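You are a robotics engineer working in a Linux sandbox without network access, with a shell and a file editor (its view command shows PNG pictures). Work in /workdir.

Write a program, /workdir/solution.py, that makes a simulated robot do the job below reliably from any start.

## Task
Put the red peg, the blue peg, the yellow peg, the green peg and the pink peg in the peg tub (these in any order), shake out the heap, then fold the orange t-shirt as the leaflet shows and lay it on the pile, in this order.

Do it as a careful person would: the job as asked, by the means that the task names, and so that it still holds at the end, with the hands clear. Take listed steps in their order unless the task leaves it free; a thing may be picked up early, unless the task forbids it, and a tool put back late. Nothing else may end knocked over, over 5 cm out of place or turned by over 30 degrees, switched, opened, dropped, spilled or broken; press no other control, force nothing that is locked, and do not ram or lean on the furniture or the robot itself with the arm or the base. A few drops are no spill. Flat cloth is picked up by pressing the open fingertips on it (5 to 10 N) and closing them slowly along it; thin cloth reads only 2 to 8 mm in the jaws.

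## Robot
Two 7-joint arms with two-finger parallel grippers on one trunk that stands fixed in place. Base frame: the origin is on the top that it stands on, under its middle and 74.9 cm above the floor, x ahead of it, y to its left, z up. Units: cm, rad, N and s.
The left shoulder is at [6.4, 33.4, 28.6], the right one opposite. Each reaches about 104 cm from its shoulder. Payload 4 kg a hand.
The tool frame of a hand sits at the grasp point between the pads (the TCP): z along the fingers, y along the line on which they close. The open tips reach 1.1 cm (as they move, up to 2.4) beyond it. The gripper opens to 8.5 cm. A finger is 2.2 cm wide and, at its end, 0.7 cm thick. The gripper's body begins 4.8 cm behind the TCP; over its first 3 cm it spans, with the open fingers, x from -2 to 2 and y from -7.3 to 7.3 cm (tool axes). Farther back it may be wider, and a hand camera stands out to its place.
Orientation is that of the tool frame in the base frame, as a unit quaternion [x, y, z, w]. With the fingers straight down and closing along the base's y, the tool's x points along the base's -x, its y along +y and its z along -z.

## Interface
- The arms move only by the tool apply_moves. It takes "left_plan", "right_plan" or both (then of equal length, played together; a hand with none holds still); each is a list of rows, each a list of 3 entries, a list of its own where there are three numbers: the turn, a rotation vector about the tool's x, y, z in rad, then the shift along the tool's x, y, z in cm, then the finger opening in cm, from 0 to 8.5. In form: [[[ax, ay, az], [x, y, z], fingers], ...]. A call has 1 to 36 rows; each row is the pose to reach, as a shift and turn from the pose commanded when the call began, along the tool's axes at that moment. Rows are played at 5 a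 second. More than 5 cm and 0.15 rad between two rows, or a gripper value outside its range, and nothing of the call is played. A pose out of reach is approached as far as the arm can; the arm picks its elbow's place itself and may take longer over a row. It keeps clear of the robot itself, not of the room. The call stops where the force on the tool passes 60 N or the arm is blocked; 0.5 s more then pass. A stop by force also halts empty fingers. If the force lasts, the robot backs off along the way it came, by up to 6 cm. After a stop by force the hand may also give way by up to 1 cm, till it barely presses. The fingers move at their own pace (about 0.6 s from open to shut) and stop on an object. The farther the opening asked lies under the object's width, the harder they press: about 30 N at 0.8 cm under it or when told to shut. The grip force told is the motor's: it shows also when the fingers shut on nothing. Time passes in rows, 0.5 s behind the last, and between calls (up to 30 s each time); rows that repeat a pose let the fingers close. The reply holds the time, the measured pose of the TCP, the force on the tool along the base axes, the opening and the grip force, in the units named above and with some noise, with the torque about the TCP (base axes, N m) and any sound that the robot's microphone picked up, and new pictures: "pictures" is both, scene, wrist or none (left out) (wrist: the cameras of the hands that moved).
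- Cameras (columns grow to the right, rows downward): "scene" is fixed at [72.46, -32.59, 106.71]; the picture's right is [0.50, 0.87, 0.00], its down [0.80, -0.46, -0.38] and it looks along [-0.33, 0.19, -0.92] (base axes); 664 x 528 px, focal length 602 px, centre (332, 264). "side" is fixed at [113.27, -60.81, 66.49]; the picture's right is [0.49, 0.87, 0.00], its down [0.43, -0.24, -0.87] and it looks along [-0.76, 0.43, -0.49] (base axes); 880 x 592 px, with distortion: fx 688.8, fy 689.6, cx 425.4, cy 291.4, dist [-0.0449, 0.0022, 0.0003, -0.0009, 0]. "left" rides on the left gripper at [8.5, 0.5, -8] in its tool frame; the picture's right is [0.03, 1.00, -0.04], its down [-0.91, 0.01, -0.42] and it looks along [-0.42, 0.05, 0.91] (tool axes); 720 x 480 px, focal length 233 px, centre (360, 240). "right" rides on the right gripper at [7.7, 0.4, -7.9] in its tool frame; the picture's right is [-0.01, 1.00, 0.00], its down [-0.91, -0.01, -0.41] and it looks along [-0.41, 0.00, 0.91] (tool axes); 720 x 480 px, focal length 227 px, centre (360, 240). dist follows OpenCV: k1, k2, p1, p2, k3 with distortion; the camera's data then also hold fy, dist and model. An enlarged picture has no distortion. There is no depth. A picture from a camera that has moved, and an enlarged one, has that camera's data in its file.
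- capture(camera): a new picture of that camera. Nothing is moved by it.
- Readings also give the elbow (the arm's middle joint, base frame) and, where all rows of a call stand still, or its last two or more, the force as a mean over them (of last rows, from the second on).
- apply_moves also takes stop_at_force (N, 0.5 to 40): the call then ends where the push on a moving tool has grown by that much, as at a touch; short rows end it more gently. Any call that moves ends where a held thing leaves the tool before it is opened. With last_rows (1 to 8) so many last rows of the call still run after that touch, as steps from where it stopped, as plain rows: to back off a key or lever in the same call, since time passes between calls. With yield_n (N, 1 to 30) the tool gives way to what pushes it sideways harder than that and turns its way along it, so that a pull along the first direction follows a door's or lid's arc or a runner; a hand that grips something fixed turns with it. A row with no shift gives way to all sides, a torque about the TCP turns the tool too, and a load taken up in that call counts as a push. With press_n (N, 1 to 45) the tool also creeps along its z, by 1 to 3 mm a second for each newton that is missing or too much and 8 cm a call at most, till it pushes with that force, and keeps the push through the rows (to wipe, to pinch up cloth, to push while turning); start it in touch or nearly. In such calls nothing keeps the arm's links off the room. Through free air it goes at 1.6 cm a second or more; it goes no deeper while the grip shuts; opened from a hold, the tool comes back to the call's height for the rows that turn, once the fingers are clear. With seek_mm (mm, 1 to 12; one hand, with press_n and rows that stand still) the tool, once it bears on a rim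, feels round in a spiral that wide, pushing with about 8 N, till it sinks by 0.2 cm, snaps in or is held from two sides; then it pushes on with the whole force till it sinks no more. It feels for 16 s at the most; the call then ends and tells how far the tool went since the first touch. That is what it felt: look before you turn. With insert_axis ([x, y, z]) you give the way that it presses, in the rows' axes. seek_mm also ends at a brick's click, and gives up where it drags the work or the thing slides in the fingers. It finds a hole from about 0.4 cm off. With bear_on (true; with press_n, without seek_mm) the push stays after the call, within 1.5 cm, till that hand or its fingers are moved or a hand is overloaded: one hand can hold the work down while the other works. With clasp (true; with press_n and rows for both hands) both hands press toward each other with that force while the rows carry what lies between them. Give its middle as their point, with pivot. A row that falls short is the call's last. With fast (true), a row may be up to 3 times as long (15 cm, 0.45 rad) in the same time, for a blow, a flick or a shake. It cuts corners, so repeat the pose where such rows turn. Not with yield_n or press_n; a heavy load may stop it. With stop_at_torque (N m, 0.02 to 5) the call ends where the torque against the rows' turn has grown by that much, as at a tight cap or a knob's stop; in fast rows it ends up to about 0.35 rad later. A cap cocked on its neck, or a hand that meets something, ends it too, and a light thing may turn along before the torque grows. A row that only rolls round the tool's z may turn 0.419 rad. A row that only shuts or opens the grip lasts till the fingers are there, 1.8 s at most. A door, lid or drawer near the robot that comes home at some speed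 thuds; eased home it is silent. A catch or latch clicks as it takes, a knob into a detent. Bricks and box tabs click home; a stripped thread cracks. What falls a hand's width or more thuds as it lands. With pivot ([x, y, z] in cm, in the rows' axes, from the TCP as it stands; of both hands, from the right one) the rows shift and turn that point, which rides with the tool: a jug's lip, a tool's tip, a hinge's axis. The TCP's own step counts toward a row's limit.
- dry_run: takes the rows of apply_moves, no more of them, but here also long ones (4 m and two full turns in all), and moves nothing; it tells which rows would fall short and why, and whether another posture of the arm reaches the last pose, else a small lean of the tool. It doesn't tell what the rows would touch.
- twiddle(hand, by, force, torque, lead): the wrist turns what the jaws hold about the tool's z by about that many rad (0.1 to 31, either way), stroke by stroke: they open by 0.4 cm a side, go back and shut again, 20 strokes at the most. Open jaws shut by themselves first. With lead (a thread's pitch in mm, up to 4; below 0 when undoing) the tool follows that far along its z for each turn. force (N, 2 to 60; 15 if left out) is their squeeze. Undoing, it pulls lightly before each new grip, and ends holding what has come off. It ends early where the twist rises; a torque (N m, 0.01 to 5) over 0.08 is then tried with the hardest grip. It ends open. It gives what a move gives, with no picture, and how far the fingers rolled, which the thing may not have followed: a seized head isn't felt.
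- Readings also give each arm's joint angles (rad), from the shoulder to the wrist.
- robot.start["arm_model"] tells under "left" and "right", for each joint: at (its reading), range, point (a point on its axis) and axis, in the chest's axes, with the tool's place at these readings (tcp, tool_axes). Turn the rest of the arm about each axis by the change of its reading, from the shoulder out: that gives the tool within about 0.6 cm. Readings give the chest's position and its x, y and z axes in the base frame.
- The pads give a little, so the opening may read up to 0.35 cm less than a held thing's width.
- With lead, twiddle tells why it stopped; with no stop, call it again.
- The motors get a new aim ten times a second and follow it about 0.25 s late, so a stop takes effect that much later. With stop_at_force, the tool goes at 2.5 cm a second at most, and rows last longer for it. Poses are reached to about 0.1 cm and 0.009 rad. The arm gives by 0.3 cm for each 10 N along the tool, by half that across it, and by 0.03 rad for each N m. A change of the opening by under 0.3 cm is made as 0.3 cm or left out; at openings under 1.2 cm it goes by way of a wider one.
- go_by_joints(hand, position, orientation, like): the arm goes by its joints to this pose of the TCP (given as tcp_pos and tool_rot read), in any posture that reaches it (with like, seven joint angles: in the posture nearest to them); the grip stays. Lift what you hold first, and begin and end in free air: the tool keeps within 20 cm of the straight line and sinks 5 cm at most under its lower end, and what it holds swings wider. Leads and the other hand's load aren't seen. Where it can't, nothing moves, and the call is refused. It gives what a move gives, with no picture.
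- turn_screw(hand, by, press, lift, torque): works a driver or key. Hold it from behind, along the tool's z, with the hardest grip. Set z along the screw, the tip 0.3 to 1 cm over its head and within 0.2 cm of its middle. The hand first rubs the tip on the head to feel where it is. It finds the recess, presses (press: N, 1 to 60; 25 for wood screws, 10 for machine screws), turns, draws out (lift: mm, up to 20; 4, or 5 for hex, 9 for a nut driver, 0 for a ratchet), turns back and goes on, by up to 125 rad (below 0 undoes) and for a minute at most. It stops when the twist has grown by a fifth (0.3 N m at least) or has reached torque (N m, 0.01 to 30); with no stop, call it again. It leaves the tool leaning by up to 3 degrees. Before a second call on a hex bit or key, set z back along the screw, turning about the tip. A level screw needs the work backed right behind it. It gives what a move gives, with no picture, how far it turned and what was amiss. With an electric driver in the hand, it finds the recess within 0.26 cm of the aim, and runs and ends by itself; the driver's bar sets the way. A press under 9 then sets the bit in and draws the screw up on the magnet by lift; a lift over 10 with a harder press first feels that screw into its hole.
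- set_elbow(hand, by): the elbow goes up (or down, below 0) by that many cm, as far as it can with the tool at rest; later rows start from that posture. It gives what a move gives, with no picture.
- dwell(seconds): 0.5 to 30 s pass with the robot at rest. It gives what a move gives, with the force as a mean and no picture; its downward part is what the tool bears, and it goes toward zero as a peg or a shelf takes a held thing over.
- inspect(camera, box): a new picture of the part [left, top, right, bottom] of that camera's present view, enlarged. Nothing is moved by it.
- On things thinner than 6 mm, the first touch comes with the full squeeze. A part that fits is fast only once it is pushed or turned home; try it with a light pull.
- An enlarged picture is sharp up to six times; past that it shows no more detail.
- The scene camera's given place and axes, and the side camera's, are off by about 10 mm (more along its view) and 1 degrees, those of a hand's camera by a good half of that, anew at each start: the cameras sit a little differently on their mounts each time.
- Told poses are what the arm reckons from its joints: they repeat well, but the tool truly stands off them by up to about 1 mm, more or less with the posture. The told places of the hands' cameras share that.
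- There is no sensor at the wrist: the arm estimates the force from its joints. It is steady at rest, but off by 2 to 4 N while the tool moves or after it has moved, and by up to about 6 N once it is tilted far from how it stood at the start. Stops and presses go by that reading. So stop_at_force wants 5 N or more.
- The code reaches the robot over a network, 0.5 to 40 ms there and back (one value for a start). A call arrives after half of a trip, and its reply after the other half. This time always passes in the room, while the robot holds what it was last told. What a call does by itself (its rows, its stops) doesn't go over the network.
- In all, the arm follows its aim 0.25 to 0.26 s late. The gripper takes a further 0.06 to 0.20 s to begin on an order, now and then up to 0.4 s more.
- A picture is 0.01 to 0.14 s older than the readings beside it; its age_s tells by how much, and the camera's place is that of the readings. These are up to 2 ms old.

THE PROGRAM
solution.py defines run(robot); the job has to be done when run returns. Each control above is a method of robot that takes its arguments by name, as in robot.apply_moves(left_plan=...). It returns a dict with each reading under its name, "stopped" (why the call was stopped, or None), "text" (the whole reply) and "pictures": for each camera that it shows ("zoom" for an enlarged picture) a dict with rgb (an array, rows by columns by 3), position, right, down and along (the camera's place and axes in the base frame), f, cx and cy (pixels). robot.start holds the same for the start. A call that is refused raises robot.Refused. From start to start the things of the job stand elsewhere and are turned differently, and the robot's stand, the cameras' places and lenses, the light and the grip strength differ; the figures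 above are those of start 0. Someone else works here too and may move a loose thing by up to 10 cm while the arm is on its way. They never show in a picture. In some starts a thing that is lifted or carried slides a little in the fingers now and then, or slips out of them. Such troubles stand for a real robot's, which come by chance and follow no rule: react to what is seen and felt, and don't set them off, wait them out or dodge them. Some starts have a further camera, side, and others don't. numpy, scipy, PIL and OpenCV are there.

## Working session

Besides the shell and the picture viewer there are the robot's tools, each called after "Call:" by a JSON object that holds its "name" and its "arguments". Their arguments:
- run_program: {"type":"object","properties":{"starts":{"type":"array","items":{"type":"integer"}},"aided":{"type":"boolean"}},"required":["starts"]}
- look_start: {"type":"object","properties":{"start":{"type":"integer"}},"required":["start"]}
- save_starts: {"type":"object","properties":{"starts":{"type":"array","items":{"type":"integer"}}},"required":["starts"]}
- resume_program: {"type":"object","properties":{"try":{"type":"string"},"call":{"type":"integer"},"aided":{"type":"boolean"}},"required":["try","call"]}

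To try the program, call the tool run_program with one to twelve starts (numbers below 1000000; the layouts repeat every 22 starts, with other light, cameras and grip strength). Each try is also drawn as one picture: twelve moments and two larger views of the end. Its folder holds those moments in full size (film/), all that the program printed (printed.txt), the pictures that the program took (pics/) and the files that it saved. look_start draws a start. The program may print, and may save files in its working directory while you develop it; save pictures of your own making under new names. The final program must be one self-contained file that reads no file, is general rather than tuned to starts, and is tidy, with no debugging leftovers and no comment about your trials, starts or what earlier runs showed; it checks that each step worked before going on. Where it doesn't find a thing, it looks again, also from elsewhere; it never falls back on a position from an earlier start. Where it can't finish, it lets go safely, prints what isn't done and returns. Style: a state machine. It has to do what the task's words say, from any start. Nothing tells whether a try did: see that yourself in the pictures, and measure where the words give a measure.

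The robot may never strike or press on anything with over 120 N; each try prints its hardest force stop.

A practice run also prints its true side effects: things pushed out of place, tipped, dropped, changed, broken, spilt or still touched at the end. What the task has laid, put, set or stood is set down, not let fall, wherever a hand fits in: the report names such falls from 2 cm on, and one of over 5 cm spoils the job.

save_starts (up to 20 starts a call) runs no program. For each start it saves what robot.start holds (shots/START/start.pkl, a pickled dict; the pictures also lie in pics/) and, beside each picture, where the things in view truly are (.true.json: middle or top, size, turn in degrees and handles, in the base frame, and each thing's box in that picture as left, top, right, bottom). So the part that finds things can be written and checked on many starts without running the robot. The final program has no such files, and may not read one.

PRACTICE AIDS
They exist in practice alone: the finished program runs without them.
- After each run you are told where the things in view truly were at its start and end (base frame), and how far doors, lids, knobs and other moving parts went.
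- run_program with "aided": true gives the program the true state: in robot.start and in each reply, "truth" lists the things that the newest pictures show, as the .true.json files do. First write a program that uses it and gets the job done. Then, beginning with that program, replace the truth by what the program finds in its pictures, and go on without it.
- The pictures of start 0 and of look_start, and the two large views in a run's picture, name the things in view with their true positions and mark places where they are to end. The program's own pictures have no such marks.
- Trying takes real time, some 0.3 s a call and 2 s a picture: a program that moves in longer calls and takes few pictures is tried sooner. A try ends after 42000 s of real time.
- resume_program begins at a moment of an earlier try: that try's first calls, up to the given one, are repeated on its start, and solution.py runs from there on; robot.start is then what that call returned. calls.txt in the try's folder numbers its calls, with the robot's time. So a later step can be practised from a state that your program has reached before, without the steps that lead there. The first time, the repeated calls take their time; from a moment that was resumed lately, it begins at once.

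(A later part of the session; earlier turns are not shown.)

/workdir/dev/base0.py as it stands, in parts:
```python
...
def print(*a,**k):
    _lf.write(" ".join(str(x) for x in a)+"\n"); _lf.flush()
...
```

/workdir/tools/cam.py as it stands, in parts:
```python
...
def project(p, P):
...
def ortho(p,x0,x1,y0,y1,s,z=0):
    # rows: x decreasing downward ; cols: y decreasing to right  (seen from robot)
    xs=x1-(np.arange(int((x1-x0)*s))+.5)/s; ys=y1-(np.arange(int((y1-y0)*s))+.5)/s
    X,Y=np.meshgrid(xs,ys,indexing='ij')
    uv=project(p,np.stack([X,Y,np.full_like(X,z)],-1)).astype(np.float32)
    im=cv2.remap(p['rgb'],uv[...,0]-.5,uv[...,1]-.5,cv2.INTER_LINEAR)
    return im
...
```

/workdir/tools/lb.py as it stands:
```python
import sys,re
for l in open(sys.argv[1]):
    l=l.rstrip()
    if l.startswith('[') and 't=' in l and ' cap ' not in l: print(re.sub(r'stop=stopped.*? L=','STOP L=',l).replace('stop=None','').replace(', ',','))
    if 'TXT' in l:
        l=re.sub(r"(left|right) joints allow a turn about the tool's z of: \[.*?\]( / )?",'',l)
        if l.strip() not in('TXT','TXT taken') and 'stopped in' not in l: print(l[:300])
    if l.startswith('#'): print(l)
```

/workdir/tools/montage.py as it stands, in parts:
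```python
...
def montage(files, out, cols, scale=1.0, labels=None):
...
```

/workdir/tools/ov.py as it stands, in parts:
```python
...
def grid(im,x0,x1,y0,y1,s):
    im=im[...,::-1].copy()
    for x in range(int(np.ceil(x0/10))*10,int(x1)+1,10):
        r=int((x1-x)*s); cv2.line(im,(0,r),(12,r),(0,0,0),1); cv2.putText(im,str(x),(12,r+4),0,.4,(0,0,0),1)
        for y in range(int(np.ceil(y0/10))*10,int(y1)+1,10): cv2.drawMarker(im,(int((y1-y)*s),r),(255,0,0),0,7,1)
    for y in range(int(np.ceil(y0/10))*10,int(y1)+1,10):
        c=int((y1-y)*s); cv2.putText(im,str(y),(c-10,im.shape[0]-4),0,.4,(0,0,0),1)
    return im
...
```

Call:
{"name": "run_program", "arguments": {"starts": [0,1,3,4,10,13,14,16,17,19,20,21], "aided": true}}

```text
start 0: the program ran to its end; ended at 24 s after 16 calls; force stops 0; side effects: none; picture: runs/023_start0/film.png
truly, at the start (base frame, cm): red peg middle [23.7, -23.7, 0.6], turned 100.0 degrees; peg tub inside top [27.8, -11.7, 0.4], turned 6.0 degrees; blue peg middle [15.6, -24.2, -0.3], turned -77.0 degrees; yellow peg middle [34.5, -22.8, 0.6], turned 97.0 degrees; green peg middle [16.5, -35.7, -0.3], turned 150.0 degrees; pink peg middle [33.1, -36.8, 0.6], turned 125.0 degrees; orange t-shirt middle [62.1, -2.2, 2.3], its own corners (two of the hem, then the upper outer ends) [[66.6, -8.8, -0.7], [62.1, -3.0, -0.7], [68.0, 7.1, -0.8], [58.3, -10.8, -0.8]], the middle of its top edge [59.8, 6.2, -0.4], 21% lying open; peg tub middle [27.8, -11.7, 1.8], turned 6.0 degrees; folding leaflet middle [51.6, 24.7, 12.4], turned 7.0 degrees; peg board middle [28.9, -21.6, -0.4], turned 6.0 degrees
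truly, at the end (base frame, cm): red peg middle [23.7, -23.7, 0.6], turned 100.0 degrees; peg tub inside top [27.8, -11.7, 0.4], turned 6.0 degrees; blue peg middle [15.6, -24.2, -0.3], turned -77.0 degrees; yellow peg middle [34.5, -22.8, 0.6], turned 97.0 degrees; green peg middle [16.5, -35.7, -0.3], turned 150.0 degrees; pink peg middle [33.1, -36.8, 0.6], turned 125.0 degrees; orange t-shirt middle [62.1, -2.2, 2.3], its own corners (two of the hem, then the upper outer ends) [[66.6, -8.8, -0.7], [62.1, -3.0, -0.7], [68.0, 7.1, -0.8], [58.3, -10.8, -0.8]], the middle of its top edge [59.8, 6.2, -0.4], 21% lying open; folded cream t-shirt middle [94.9, -11.2, 3.1], turned 21.0 degrees; folded blue t-shirt middle [95.1, -11.0, 1.0], turned 18.0 degrees

start 1: the program ran to its end; ended at 27 s after 16 calls; force stops 0; side effects: none; picture: runs/023_start1/film.png
truly, at the start (base frame, cm): red peg middle [28.8, -25.5, 0.5], turned -38.0 degrees; peg tub inside top [17.0, -11.9, 1.2], turned 92.0 degrees; blue peg middle [28.2, -11.6, 1.4], turned 180.0 degrees; yellow peg middle [28.6, -6.1, 1.4], turned -177.0 degrees; green peg middle [41.6, -24.9, 0.5], turned -125.0 degrees; pink peg middle [41.7, -8.0, 1.4], turned -109.0 degrees; orange t-shirt middle [5.4, 15.9, 3.1], its own corners (two of the hem, then the upper outer ends) [[13.3, 16.8, 0.0], [6.1, 15.6, 0.0], [0.0, 25.5, 0.0], [11.3, 8.5, 0.0]], the middle of its top edge [-3.0, 17.7, 0.4], 20% lying open; peg board middle [27.0, -11.6, 0.4], turned 92.0 degrees; peg tub middle [17.0, -11.9, 2.6], turned 92.0 degrees
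truly, at the end (base frame, cm): red peg middle [28.8, -25.5, 0.5], turned -38.0 degrees; peg tub inside top [17.0, -11.9, 1.2], turned 92.0 degrees; blue peg middle [28.2, -11.6, 1.4], turned 180.0 degrees; yellow peg middle [28.6, -6.1, 1.4], turned -177.0 degrees; green peg middle [41.6, -24.9, 0.5], turned -125.0 degrees; pink peg middle [41.7, -8.0, 1.4], turned -109.0 degrees; orange t-shirt middle [5.4, 15.9, 3.1], its own corners (two of the hem, then the upper outer ends) [[13.3, 16.8, 0.0], [6.1, 15.6, 0.0], [0.0, 25.5, 0.0], [11.3, 8.5, 0.0]], the middle of its top edge [-3.0, 17.7, 0.4], 20% lying open; folded cream t-shirt middle [26.4, 51.0, 3.9], turned 100.0 degrees; folded blue t-shirt middle [26.1, 51.5, 1.8], turned 97.0 degrees

start 3: the program ran to its end; ended at 24 s after 16 calls; force stops 0; side effects: none; picture: runs/023_start3/film.png
truly, at the start (base frame, cm): red peg middle [23.1, -24.8, 0.9], turned 99.0 degrees; peg tub inside top [27.5, -12.9, 0.7], turned 5.0 degrees; blue peg middle [15.6, -30.9, 0.0], turned 156.0 degrees; yellow peg middle [33.9, -24.1, 0.9], turned 96.0 degrees; green peg middle [25.8, -34.3, 0.9], turned 89.0 degrees; pink peg middle [18.1, -38.7, 0.2], turned 62.0 degrees; orange t-shirt middle [59.0, -1.0, 2.6], its own corners (two of the hem, then the upper outer ends) [[59.5, -8.9, -0.4], [58.6, -1.7, -0.4], [68.8, 4.0, -0.5], [51.3, -6.5, -0.5]], the middle of its top edge [61.2, 7.4, -0.1], 21% lying open; folding leaflet middle [59.0, 23.3, 12.7], turned 0.0 degrees; peg tub middle [27.5, -12.9, 2.1], turned 5.0 degrees
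truly, at the end (base frame, cm): red peg middle [23.1, -24.8, 0.9], turned 99.0 degrees; peg tub inside top [27.5, -12.9, 0.7], turned 5.0 degrees; blue peg middle [15.6, -30.9, 0.0], turned 156.0 degrees; yellow peg middle [33.9, -24.1, 0.9], turned 96.0 degrees; green peg middle [25.8, -34.3, 0.9], turned 89.0 degrees; pink peg middle [18.1, -38.7, 0.2], turned 62.0 degrees; orange t-shirt middle [59.0, -1.0, 2.6], its own corners (two of the hem, then the upper outer ends) [[59.5, -8.9, -0.4], [58.6, -1.7, -0.4], [68.8, 4.0, -0.5], [51.3, -6.5, -0.5]], the middle of its top edge [61.2, 7.4, -0.1], 21% lying open; folded cream t-shirt middle [93.9, -11.9, 3.4], turned 19.0 degrees; folded blue t-shirt middle [94.1, -11.7, 1.3], turned 17.0 degrees

start 4: the program ran to its end; ended at 25 s after 16 calls; force stops 0; side effects: none; picture: runs/023_start4/film.png
truly, at the start (base frame, cm): red peg middle [17.7, -20.1, 1.2], turned 91.0 degrees; peg tub inside top [23.7, -8.9, 1.0], turned -3.0 degrees; blue peg middle [23.1, -20.1, 1.2], turned 85.0 degrees; yellow peg middle [28.5, -21.0, 1.2], turned 88.0 degrees; green peg middle [10.7, -18.5, 0.3], turned 103.0 degrees; pink peg middle [27.5, -34.4, 1.2], turned -128.0 degrees; orange t-shirt middle [63.2, -1.9, 2.9], its own corners (two of the hem, then the upper outer ends) [[63.6, -9.8, -0.2], [62.9, -2.6, -0.2], [73.1, 2.9, -0.2], [55.5, -7.3, -0.2]], the middle of its top edge [65.6, 6.4, 0.2], 21% lying open; peg tub middle [23.7, -8.9, 2.4], turned -3.0 degrees; folding leaflet middle [65.9, 23.3, 12.9], turned 3.0 degrees
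truly, at the end (base frame, cm): red peg middle [17.7, -20.1, 1.2], turned 91.0 degrees; peg tub inside top [23.7, -8.9, 1.0], turned -3.0 degrees; blue peg middle [23.1, -20.1, 1.2], turned 85.0 degrees; yellow peg middle [28.5, -21.0, 1.2], turned 88.0 degrees; green peg middle [10.7, -18.5, 0.3], turned 103.0 degrees; pink peg middle [27.5, -34.4, 1.2], turned -128.0 degrees; orange t-shirt middle [63.2, -1.9, 2.9], its own corners (two of the hem, then the upper outer ends) [[63.6, -9.8, -0.2], [62.9, -2.6, -0.2], [73.1, 2.9, -0.2], [55.5, -7.3, -0.2]], the middle of its top edge [65.6, 6.4, 0.2], 21% lying open; folded cream t-shirt middle [91.8, -24.0, 3.7], turned -28.0 degrees; folded blue t-shirt middle [92.0, -24.6, 1.6], turned -30.0 degrees

start 10: the program ran to its end; ended at 24 s after 16 calls; force stops 0; side effects: none; picture: runs/023_start10/film.png
truly, at the start (base frame, cm): red peg middle [20.1, -18.7, 1.4], turned 104.0 degrees; peg tub inside top [23.5, -6.4, 1.2], turned 10.0 degrees; blue peg middle [10.1, -9.7, 0.5], turned -104.0 degrees; yellow peg middle [30.8, -17.1, 1.4], turned 101.0 degrees; green peg middle [21.6, -33.1, 1.4], turned 119.0 degrees; pink peg middle [29.7, -31.3, 1.4], turned 44.0 degrees; orange t-shirt middle [57.7, 4.0, 3.1], its own corners (two of the hem, then the upper outer ends) [[61.0, -3.2, 0.0], [57.6, 3.3, 0.0], [65.2, 12.1, 0.0], [52.5, -3.8, 0.0]], the middle of its top edge [56.9, 12.7, 0.4], 20% lying open; folding leaflet middle [43.8, 28.2, 13.2], turned 5.0 degrees; peg tub middle [23.5, -6.4, 2.6], turned 10.0 degrees; peg board middle [25.2, -16.3, 0.4], turned 10.0 degrees
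truly, at the end (base frame, cm): red peg middle [20.1, -18.7, 1.4], turned 104.0 degrees; peg tub inside top [23.5, -6.4, 1.2], turned 10.0 degrees; blue peg middle [10.1, -9.7, 0.5], turned -104.0 degrees; yellow peg middle [30.8, -17.1, 1.4], turned 101.0 degrees; green peg middle [21.6, -33.1, 1.4], turned 119.0 degrees; pink peg middle [29.7, -31.3, 1.4], turned 44.0 degrees; orange t-shirt middle [57.7, 4.0, 3.1], its own corners (two of the hem, then the upper outer ends) [[61.0, -3.2, 0.0], [57.6, 3.3, 0.0], [65.2, 12.1, 0.0], [52.5, -3.8, 0.0]], the middle of its top edge [56.9, 12.7, 0.4], 20% lying open; folded cream t-shirt middle [83.3, -11.1, 3.9], turned -16.0 degrees; folded blue t-shirt middle [83.7, -11.7, 1.8], turned -18.0 degrees; pile board middle [83.8, -11.4, 0.4], turned -17.0 degrees

start 13: the program ran to its end; ended at 24 s after 16 calls; force stops 0; side effects: none; picture: runs/023_start13/film.png
truly, at the start (base frame, cm): red peg middle [19.2, -19.5, 1.4], turned 93.0 degrees; peg tub inside top [24.8, -8.1, 1.2], turned -1.0 degrees; blue peg middle [24.6, -19.3, 1.4], turned 87.0 degrees; yellow peg middle [30.0, -20.0, 1.4], turned 90.0 degrees; green peg middle [10.7, -22.5, 0.5], turned -122.0 degrees; pink peg middle [26.4, -32.7, 1.4], turned 157.0 degrees; orange t-shirt middle [53.9, -0.2, 3.1], its own corners (two of the hem, then the upper outer ends) [[55.0, -8.0, 0.0], [53.6, -0.9, 0.0], [63.3, 5.6, 0.0], [46.6, -6.2, 0.0]], the middle of its top edge [55.4, 8.4, 0.4], 21% lying open; folding leaflet middle [51.3, 25.2, 13.2], turned 2.0 degrees; peg board middle [24.6, -18.1, 0.4], turned -1.0 degrees; peg tub middle [24.8, -8.1, 2.6], turned -1.0 degrees
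truly, at the end (base frame, cm): red peg middle [19.2, -19.5, 1.4], turned 93.0 degrees; peg tub inside top [24.8, -8.1, 1.2], turned -1.0 degrees; blue peg middle [24.6, -19.3, 1.4], turned 87.0 degrees; yellow peg middle [30.0, -20.0, 1.4], turned 90.0 degrees; green peg middle [10.7, -22.5, 0.5], turned -122.0 degrees; pink peg middle [26.4, -32.7, 1.4], turned 157.0 degrees; orange t-shirt middle [53.9, -0.2, 3.1], its own corners (two of the hem, then the upper outer ends) [[55.0, -8.0, 0.0], [53.6, -0.9, 0.0], [63.3, 5.6, 0.0], [46.6, -6.2, 0.0]], the middle of its top edge [55.4, 8.4, 0.4], 21% lying open; folded cream t-shirt middle [98.5, -13.3, 3.9], turned 7.0 degrees

start 14: the program ran to its end; ended at 24 s after 16 calls; force stops 0; side effects: none; picture: runs/023_start14/film.png
truly, at the start (base frame, cm): red peg middle [28.3, -26.8, 1.0], turned -177.0 degrees; peg tub inside top [16.9, -21.2, 0.8], turned 89.0 degrees; blue peg middle [28.1, -21.4, 1.0], turned 177.0 degrees; yellow peg middle [28.7, -16.0, 1.0], turned -180.0 degrees; green peg middle [40.9, -32.4, 0.6], turned -117.0 degrees; pink peg middle [24.2, -35.0, 0.1], turned -87.0 degrees; orange t-shirt middle [10.0, 15.5, 2.7], its own corners (two of the hem, then the upper outer ends) [[17.8, 16.6, -0.4], [10.7, 15.2, -0.4], [4.3, 25.0, -0.4], [16.1, 8.3, -0.4]], the middle of its top edge [1.5, 17.1, 0.0], 21% lying open; peg board middle [26.9, -21.3, 0.0], turned 89.0 degrees
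truly, at the end (base frame, cm): red peg middle [28.3, -26.8, 1.0], turned -177.0 degrees; peg tub inside top [16.9, -21.2, 0.8], turned 89.0 degrees; blue peg middle [28.1, -21.4, 1.0], turned 177.0 degrees; yellow peg middle [28.7, -16.0, 1.0], turned -180.0 degrees; green peg middle [40.9, -32.4, 0.6], turned -117.0 degrees; pink peg middle [24.2, -35.0, 0.1], turned -87.0 degrees; orange t-shirt middle [10.0, 15.5, 2.7], its own corners (two of the hem, then the upper outer ends) [[17.8, 16.6, -0.4], [10.7, 15.2, -0.4], [4.3, 25.0, -0.4], [16.1, 8.3, -0.4]], the middle of its top edge [1.5, 17.1, 0.0], 21% lying open; folded cream t-shirt middle [30.0, 40.8, 3.5], turned 117.0 degrees

start 16: the program ran to its end; ended at 24 s after 16 calls; force stops 0; side effects: none; picture: runs/023_start16/film.png
truly, at the start (base frame, cm): red peg middle [27.1, 70.4, -0.4], turned 165.0 degrees; peg tub inside top [41.1, 43.1, 0.3], turned -145.0 degrees; blue peg middle [34.7, 52.3, 0.5], turned -57.0 degrees; yellow peg middle [29.9, 49.7, 0.5], turned -54.0 degrees; green peg middle [32.0, 62.5, 0.5], turned -61.0 degrees; pink peg middle [26.3, 58.4, 0.5], turned -48.0 degrees; orange t-shirt middle [14.3, 14.5, 2.2], its own corners (two of the hem, then the upper outer ends) [[10.1, 21.3, -0.8], [14.3, 15.3, -0.8], [8.0, 5.5, -0.9], [18.5, 23.0, -0.9]], the middle of its top edge [16.3, 6.1, -0.5], 21% lying open; folding leaflet middle [33.6, -5.3, 12.3], turned -130.0 degrees; peg board middle [35.4, 51.3, -0.5], turned -145.0 degrees; peg tub middle [41.1, 43.1, 1.7], turned -145.0 degrees
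truly, at the end (base frame, cm): red peg middle [27.1, 70.4, -0.4], turned 165.0 degrees; peg tub inside top [41.1, 43.1, 0.3], turned -145.0 degrees; blue peg middle [34.7, 52.3, 0.5], turned -57.0 degrees; yellow peg middle [29.9, 49.7, 0.5], turned -54.0 degrees; green peg middle [32.0, 62.5, 0.5], turned -61.0 degrees; pink peg middle [26.3, 58.4, 0.5], turned -48.0 degrees; orange t-shirt middle [14.3, 14.5, 2.2], its own corners (two of the hem, then the upper outer ends) [[10.1, 21.3, -0.8], [14.3, 15.3, -0.8], [8.0, 5.5, -0.9], [18.5, 23.0, -0.9]], the middle of its top edge [16.3, 6.1, -0.5], 21% lying open

start 17: the program ran to its end; ended at 24 s after 16 calls; force stops 0; side effects: none; picture: runs/023_start17/film.png
truly, at the start (base frame, cm): red peg middle [17.6, -30.3, 0.5], turned 8.0 degrees; peg tub inside top [19.4, -16.7, 1.2], turned 86.0 degrees; blue peg middle [30.6, -17.4, 1.4], turned 174.0 degrees; yellow peg middle [31.5, -12.1, 1.4], turned 177.0 degrees; green peg middle [46.7, -25.5, 0.7], turned -118.0 degrees; pink peg middle [43.1, -13.9, 1.4], turned -83.0 degrees; orange t-shirt middle [14.9, 16.5, 3.1], its own corners (two of the hem, then the upper outer ends) [[22.7, 18.0, 0.1], [15.6, 16.2, 0.1], [8.7, 25.6, 0.0], [21.4, 9.6, 0.0]], the middle of its top edge [6.3, 17.6, 0.4], 21% lying open; peg board middle [29.4, -17.3, 0.4], turned 86.0 degrees
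truly, at the end (base frame, cm): red peg middle [17.6, -30.3, 0.5], turned 8.0 degrees; peg tub inside top [19.4, -16.7, 1.2], turned 86.0 degrees; blue peg middle [30.6, -17.4, 1.4], turned 174.0 degrees; yellow peg middle [31.5, -12.1, 1.4], turned 177.0 degrees; green peg middle [46.7, -25.5, 0.7], turned -118.0 degrees; pink peg middle [43.1, -13.9, 1.4], turned -83.0 degrees; orange t-shirt middle [14.9, 16.5, 3.1], its own corners (two of the hem, then the upper outer ends) [[22.7, 18.0, 0.1], [15.6, 16.2, 0.1], [8.7, 25.6, 0.0], [21.4, 9.6, 0.0]], the middle of its top edge [6.3, 17.6, 0.4], 21% lying open; folded cream t-shirt middle [37.5, 45.5, 3.9], turned 101.0 degrees

start 19: the program ran to its end; ended at 24 s after 16 calls; force stops 0; side effects: none; picture: runs/023_start19/film.png
truly, at the start (base frame, cm): red peg middle [27.7, -31.4, -0.1], turned 29.0 degrees; peg tub inside top [19.2, -18.0, 0.6], turned 89.0 degrees; blue peg middle [30.4, -18.3, 0.8], turned 177.0 degrees; yellow peg middle [31.1, -12.9, 0.8], turned 180.0 degrees; green peg middle [43.2, -26.7, 0.8], turned -85.0 degrees; pink peg middle [40.3, -15.1, 0.8], turned -174.0 degrees; orange t-shirt middle [13.1, 16.2, 2.5], its own corners (two of the hem, then the upper outer ends) [[20.7, 18.4, -0.5], [13.9, 16.0, -0.5], [6.1, 24.7, -0.6], [20.2, 9.9, -0.6]], the middle of its top edge [4.5, 16.5, -0.2], 20% lying open; peg board middle [29.2, -18.2, -0.2], turned 89.0 degrees
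truly, at the end (base frame, cm): red peg middle [27.7, -31.4, -0.1], turned 29.0 degrees; peg tub inside top [19.2, -18.0, 0.6], turned 89.0 degrees; blue peg middle [30.4, -18.3, 0.8], turned 177.0 degrees; yellow peg middle [31.1, -12.9, 0.8], turned 180.0 degrees; green peg middle [43.2, -26.7, 0.8], turned -85.0 degrees; pink peg middle [40.3, -15.1, 0.8], turned -174.0 degrees; orange t-shirt middle [13.1, 16.2, 2.5], its own corners (two of the hem, then the upper outer ends) [[20.7, 18.4, -0.5], [13.9, 16.0, -0.5], [6.1, 24.7, -0.6], [20.2, 9.9, -0.6]], the middle of its top edge [4.5, 16.5, -0.2], 20% lying open; folded cream t-shirt middle [30.4, 46.8, 3.3], turned 101.0 degrees; folded blue t-shirt middle [30.2, 47.0, 1.2], turned 98.0 degrees

start 20: the program ran to its end; ended at 25 s after 16 calls; force stops 0; side effects: none; picture: runs/023_start20/film.png
truly, at the start (base frame, cm): red peg middle [23.6, -16.3, 0.7], turned 177.0 degrees; peg tub inside top [12.8, -9.6, 0.5], turned 83.0 degrees; blue peg middle [24.0, -10.9, 0.7], turned 171.0 degrees; yellow peg middle [25.2, -5.6, 0.7], turned 174.0 degrees; green peg middle [35.2, -25.9, -0.2], turned -60.0 degrees; pink peg middle [36.7, -9.6, 0.7], turned 91.0 degrees; orange t-shirt middle [30.9, 19.6, 2.1], its own corners (two of the hem, then the upper outer ends) [[38.4, 20.2, 0.0], [34.6, 20.8, -0.6], [28.4, 30.7, -0.7], [37.5, 17.4, -0.7]], the middle of its top edge [24.6, 22.5, -0.7], 19% lying open
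truly, at the end (base frame, cm): red peg middle [23.6, -16.3, 0.7], turned 177.0 degrees; peg tub inside top [12.8, -9.6, 0.5], turned 83.0 degrees; blue peg middle [24.0, -10.9, 0.7], turned 171.0 degrees; yellow peg middle [25.2, -5.6, 0.7], turned 174.0 degrees; green peg middle [35.2, -25.9, -0.2], turned -60.0 degrees; pink peg middle [36.7, -9.6, 0.7], turned 91.0 degrees; orange t-shirt middle [30.9, 19.6, 2.1], its own corners (two of the hem, then the upper outer ends) [[38.4, 20.2, 0.0], [34.6, 20.8, -0.6], [28.4, 30.7, -0.7], [37.5, 17.4, -0.7]], the middle of its top edge [24.6, 22.5, -0.7], 19% lying open; folded cream t-shirt middle [27.9, 53.5, 3.2], turned 96.0 degrees

start 21: the program ran to its end; ended at 23 s after 16 calls; force stops 0; side effects: none; picture: runs/023_start21/film.png
truly, at the start (base frame, cm): red peg middle [53.8, -44.3, 1.1], turned 178.0 degrees; peg tub inside top [42.9, -37.7, 0.9], turned 84.0 degrees; blue peg middle [54.1, -38.9, 1.1], turned 172.0 degrees; yellow peg middle [51.3, -52.3, 0.2], turned 130.0 degrees; green peg middle [69.0, -36.5, 1.1], turned 72.0 degrees; pink peg middle [64.8, -53.6, 0.2], turned 45.0 degrees; orange t-shirt middle [37.7, -8.3, 2.8], its own corners (two of the hem, then the upper outer ends) [[45.6, -8.1, -0.2], [38.3, -8.7, -0.2], [33.1, 1.7, -0.3], [42.9, -16.2, -0.3]], the middle of its top edge [29.4, -5.8, 0.2], 21% lying open; peg tub middle [42.9, -37.7, 2.3], turned 84.0 degrees; peg board middle [52.9, -38.7, 0.1], turned 84.0 degrees; folding leaflet middle [16.3, 0.2, 12.9], turned 83.0 degrees
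truly, at the end (base frame, cm): red peg middle [53.8, -44.3, 1.1], turned 178.0 degrees; peg tub inside top [42.9, -37.7, 0.9], turned 84.0 degrees; blue peg middle [54.1, -38.9, 1.1], turned 172.0 degrees; yellow peg middle [51.3, -52.3, 0.2], turned 130.0 degrees; green peg middle [69.0, -36.5, 1.1], turned 72.0 degrees; pink peg middle [64.8, -53.6, 0.2], turned 45.0 degrees; orange t-shirt middle [37.7, -8.3, 2.8], its own corners (two of the hem, then the upper outer ends) [[45.6, -8.1, -0.2], [38.3, -8.7, -0.2], [33.1, 1.7, -0.3], [42.9, -16.2, -0.3]], the middle of its top edge [29.4, -5.8, 0.2], 21% lying open
```

```bash
cd /workdir; for s in 0 1 3 4 10 13 14 16 17 19 20 21; do python tools/lb.py runs/023_start$s/log.txt | grep TXT | cut -c1-190 ; done
```

```text
(no output)
```

```bash
cd /workdir; cat > /tmp/m.py <<'E'
import sys,pickle,numpy as np,cv2
sys.path.insert(0,'tools'); from cam import *; from montage import montage; from ov import grid
ims=[];labs=[]
for s in map(int,sys.argv[1:]):
    out=pickle.load(open(f'runs/023_start{s}/survey.pkl','rb'))
    X=(-45,115,-60,85); sc=3
    st=[]
    for k,rep in out:
        p=dict(rep['pictures'][k]); rgb=p['rgb'].astype(np.float32)+1
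        if k!='scene': rgb[270:,130:590]=0; rgb[380:]=0
        else: continue
        p['rgb']=rgb; o=ortho(p,*X,sc); o[o.min(-1)<1]=np.nan; st.append(o)
    st=np.array(st); g=st[...,1]/(st[...,0]+1); 
    m=np.nan_to_num(np.nanmedian(st,0)).clip(0,255).astype(np.uint8)
    im=grid(m,*X,sc)
    for c in((6,33),(6,-33),(0,0)): cv2.circle(im,(int((X[3]-c[1])*sc),int((X[1]-c[0])*sc)),15,(0,0,255),2)
    ims.append(im);labs.append(s)
montage(ims,'view/a.png',4,1,labs)
E
python /tmp/m.py 1 14 17 19 20 16 21 10 2>/dev/null
```

```text
(no output)
```

View /workdir/view/a.png

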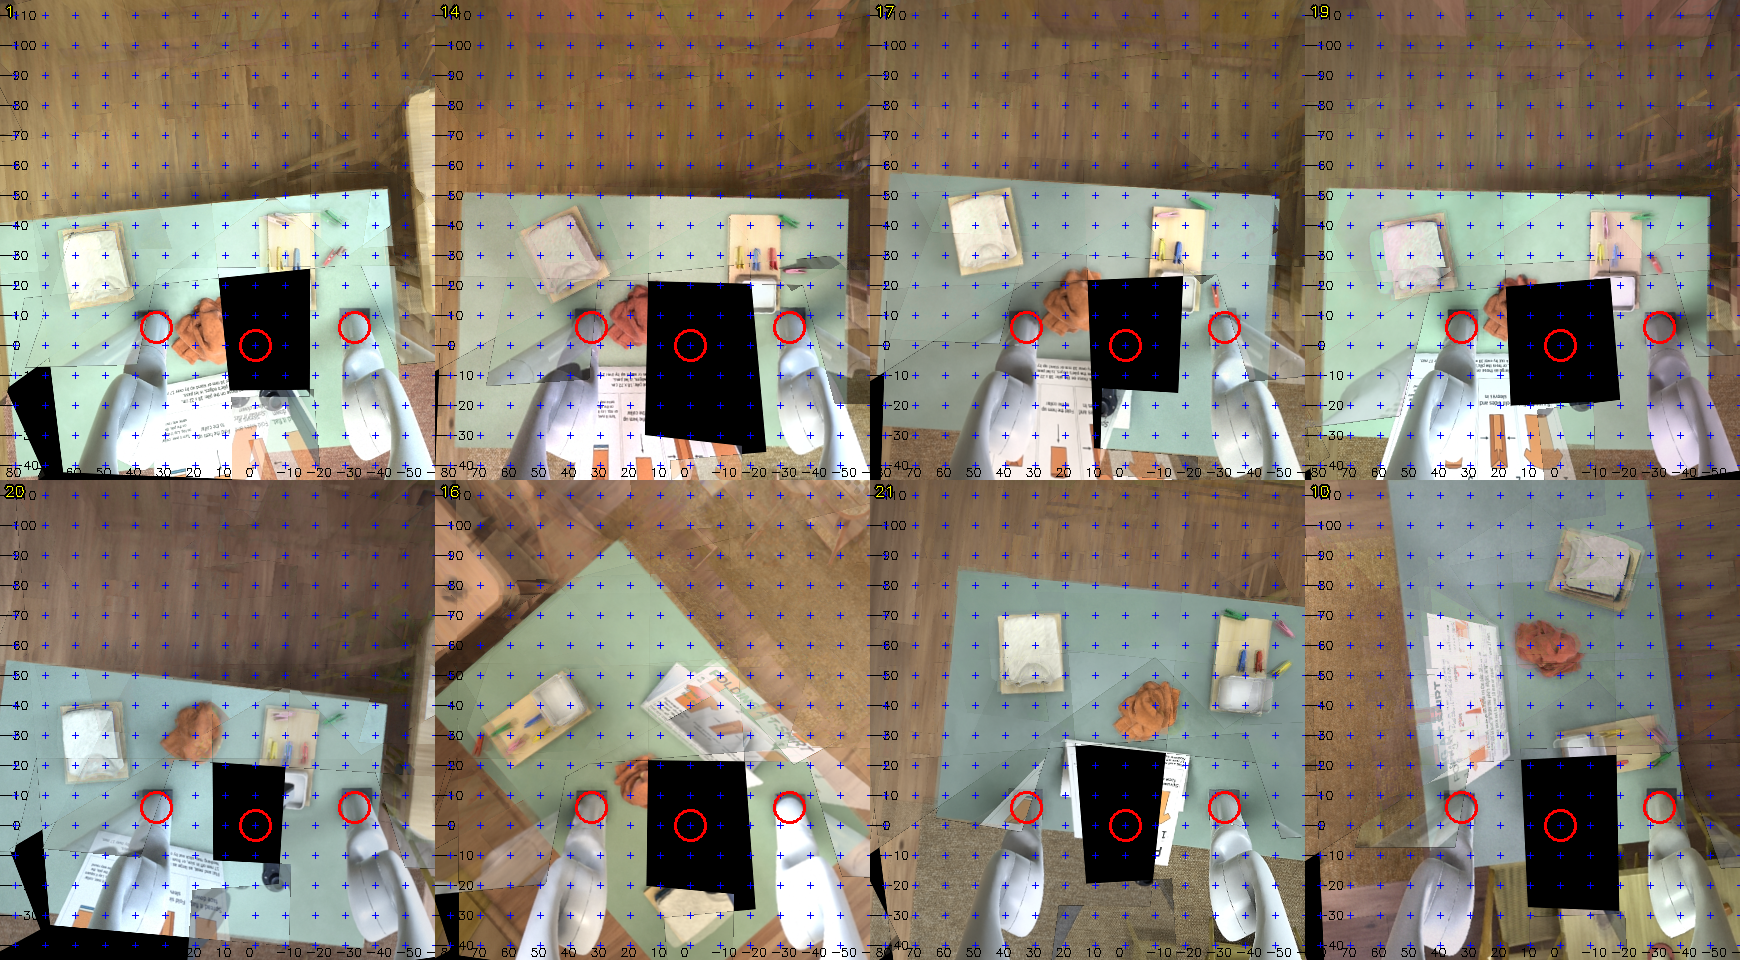

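```bash
cd /workdir; cat > /tmp/c.py <<'E'
import sys,pickle,numpy as np,cv2,glob
sys.path.insert(0,'tools'); from cam import *
from collections import defaultdict
s=pickle.load(open('shots/0/start.pkl','rb')); print(np.round(s['arm_model']['right']['range'],2).tolist()); print([k for k in s['pictures']['side']],[k for k in s['pictures']['left']])
res=defaultdict(list); sizes={}
for f in sorted(glob.glob('runs/023*/survey.pkl')):
    out=pickle.load(open(f,'rb'))
    for k,rep in out:
        p=rep['pictures'][k]; im=cv2.GaussianBlur(p['rgb'].astype(np.float32),(0,0),0.7)+4; L=np.log(im); a=L[...,0]-L[...,1]; b=L[...,2]-L[...,1]
        m=(a<-0.08)&(b<0.1)&(im[...,1]>70)&(a>-0.6)
        if m.sum()<3000: continue
        ref=np.array([np.median(a[m]),np.median(b[m]),np.median(L[...,1][m])]); res['table_abs'].append(ref)
        res['table_sd'].append([np.percentile(abs(a[m]-ref[0]),90),np.percentile(abs(b[m]-ref[1]),90),np.percentile(abs(L[...,1][m]-ref[2]),90)])
        tr=rep['truth']; tr=tr['things'] if isinstance(tr,dict) else tr
        for t in tr:
            if 'centre' not in t: continue
            sizes[t['name']]=t.get('size')
            c=np.array(t['centre'],float); 
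            if 'size' in t and 'shirt' not in t['name'] or 'folded' in t['name']:
                y=np.radians(t['yaw']); ax=np.array([np.cos(y),np.sin(y),0]); ay=np.array([-ax[1],ax[0],0]); sz=t['size']
                c=c+[0,0,sz[2]/2]
                if t['name'].endswith('peg'): c=c+ax*1.5-[0,0,.2]
                if t['name']=='pile board': c=c+ax*(sz[0]/2-.6)
                if t['name']=='peg board': c=c+ax*(sz[0]/2-1)
                if t['name']=='peg tub': c=c-[0,0,2]
                if 'leaf' in t['name'] or 'blue t' in t['name']: continue
            u,v=project(p,c).astype(int)
            if 0<=u<im.shape[1] and 0<=v<(im.shape[0] if k=='scene' else 270): res[t['name']].append(np.array([a[v,u],b[v,u],L[v,u,1]])-ref)
for k,v in res.items():
    v=np.array(v); print(k,len(v),np.percentile(v,[5,25,50,75,95],axis=0).T.round(2).tolist())
print(sizes)
E
python /tmp/c.py
```

```text
[[-3.05, 3.05], [-2.2, 2.2], [-3.05, 3.05], [0.03, 2.53], [-3.05, 3.05], [-2.04, 2.04], [-3.05, 3.05]]
['position', 'right', 'down', 'along', 'f', 'cx', 'cy', 'fy', 'dist', 'model', 'age_s', 'rgb'] ['position', 'right', 'down', 'along', 'f', 'cx', 'cy', 'age_s', 'rgb']
table_abs 99 [[-0.21, -0.18, -0.14, -0.13, -0.09], [-0.2, -0.13, -0.1, -0.04, 0.01], [4.93, 5.03, 5.17, 5.28, 5.43]]
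table_sd 99 [[0.01, 0.01, 0.03, 0.06, 0.11], [0.01, 0.02, 0.03, 0.06, 0.16], [0.13, 0.17, 0.22, 0.29, 0.79]]
red peg 41 [[0.09, 0.25, 0.39, 0.66, 1.02], [-0.35, -0.15, -0.08, 0.01, 0.12], [-1.45, -0.68, -0.36, -0.04, 0.26]]
blue peg 38 [[-0.3, -0.04, 0.07, 0.11, 0.18], [-0.0, 0.07, 0.23, 0.46, 0.62], [-0.66, -0.57, -0.3, -0.11, 0.31]]
yellow peg 45 [[0.1, 0.19, 0.22, 0.24, 0.28], [-0.93, -0.56, -0.36, -0.26, -0.08], [-0.51, -0.21, -0.0, 0.12, 0.3]]
green peg 44 [[-0.65, -0.38, -0.25, -0.03, 0.21], [-0.4, -0.3, -0.21, -0.15, 0.02], [-0.72, -0.48, -0.25, -0.11, 0.0]]
pink peg 46 [[0.13, 0.25, 0.42, 0.48, 0.62], [-0.1, 0.04, 0.13, 0.2, 0.3], [-0.88, -0.47, -0.3, -0.12, 0.07]]
orange t-shirt 50 [[0.16, 0.54, 0.6, 0.63, 0.71], [-0.42, -0.34, -0.25, -0.19, 0.07], [-0.55, -0.41, -0.33, -0.19, 0.1]]
folded cream t-shirt 10 [[0.1, 0.12, 0.13, 0.15, 0.18], [-0.03, -0.02, 0.01, 0.07, 0.1], [0.03, 0.14, 0.21, 0.29, 0.37]]
pile board 1 [[-0.01, -0.01, -0.01, -0.01, -0.01], [-0.0, -0.0, -0.0, -0.0, -0.0], [-0.16, -0.16, -0.16, -0.16, -0.16]]
{'red peg': [7.4, 1.9, 1.2], 'blue peg': [7.4, 1.9, 1.2], 'yellow peg': [7.4, 1.9, 1.2], 'green peg': [7.4, 1.9, 1.2], 'pink peg': [7.4, 1.9, 1.2], 'orange t-shirt': None, 'folding leaflet': [42.0, 19.3, 26.5], 'folded cream t-shirt': [18.9, 22.9, 2.1], 'folded blue t-shirt': [18.9, 22.9, 2.1], 'pile board': [21.0, 26.0, 0.9]}
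```

```bash
cd /workdir; python - <<'E'
import sys,pickle,cv2
sys.path.insert(0,'tools'); from montage import montage
ims=[]
for s,idx in((10,(1,3,6,9)),(14,(1,3,5,8))):
    out=pickle.load(open(f'runs/023_start{s}/survey.pkl','rb'))
    ims+=[out[i][1]['pictures'][out[i][0]]['rgb'][...,::-1].copy() for i in idx]
montage(ims,'view/a.png',4,0.6)
E
```

```text
(no output)
```

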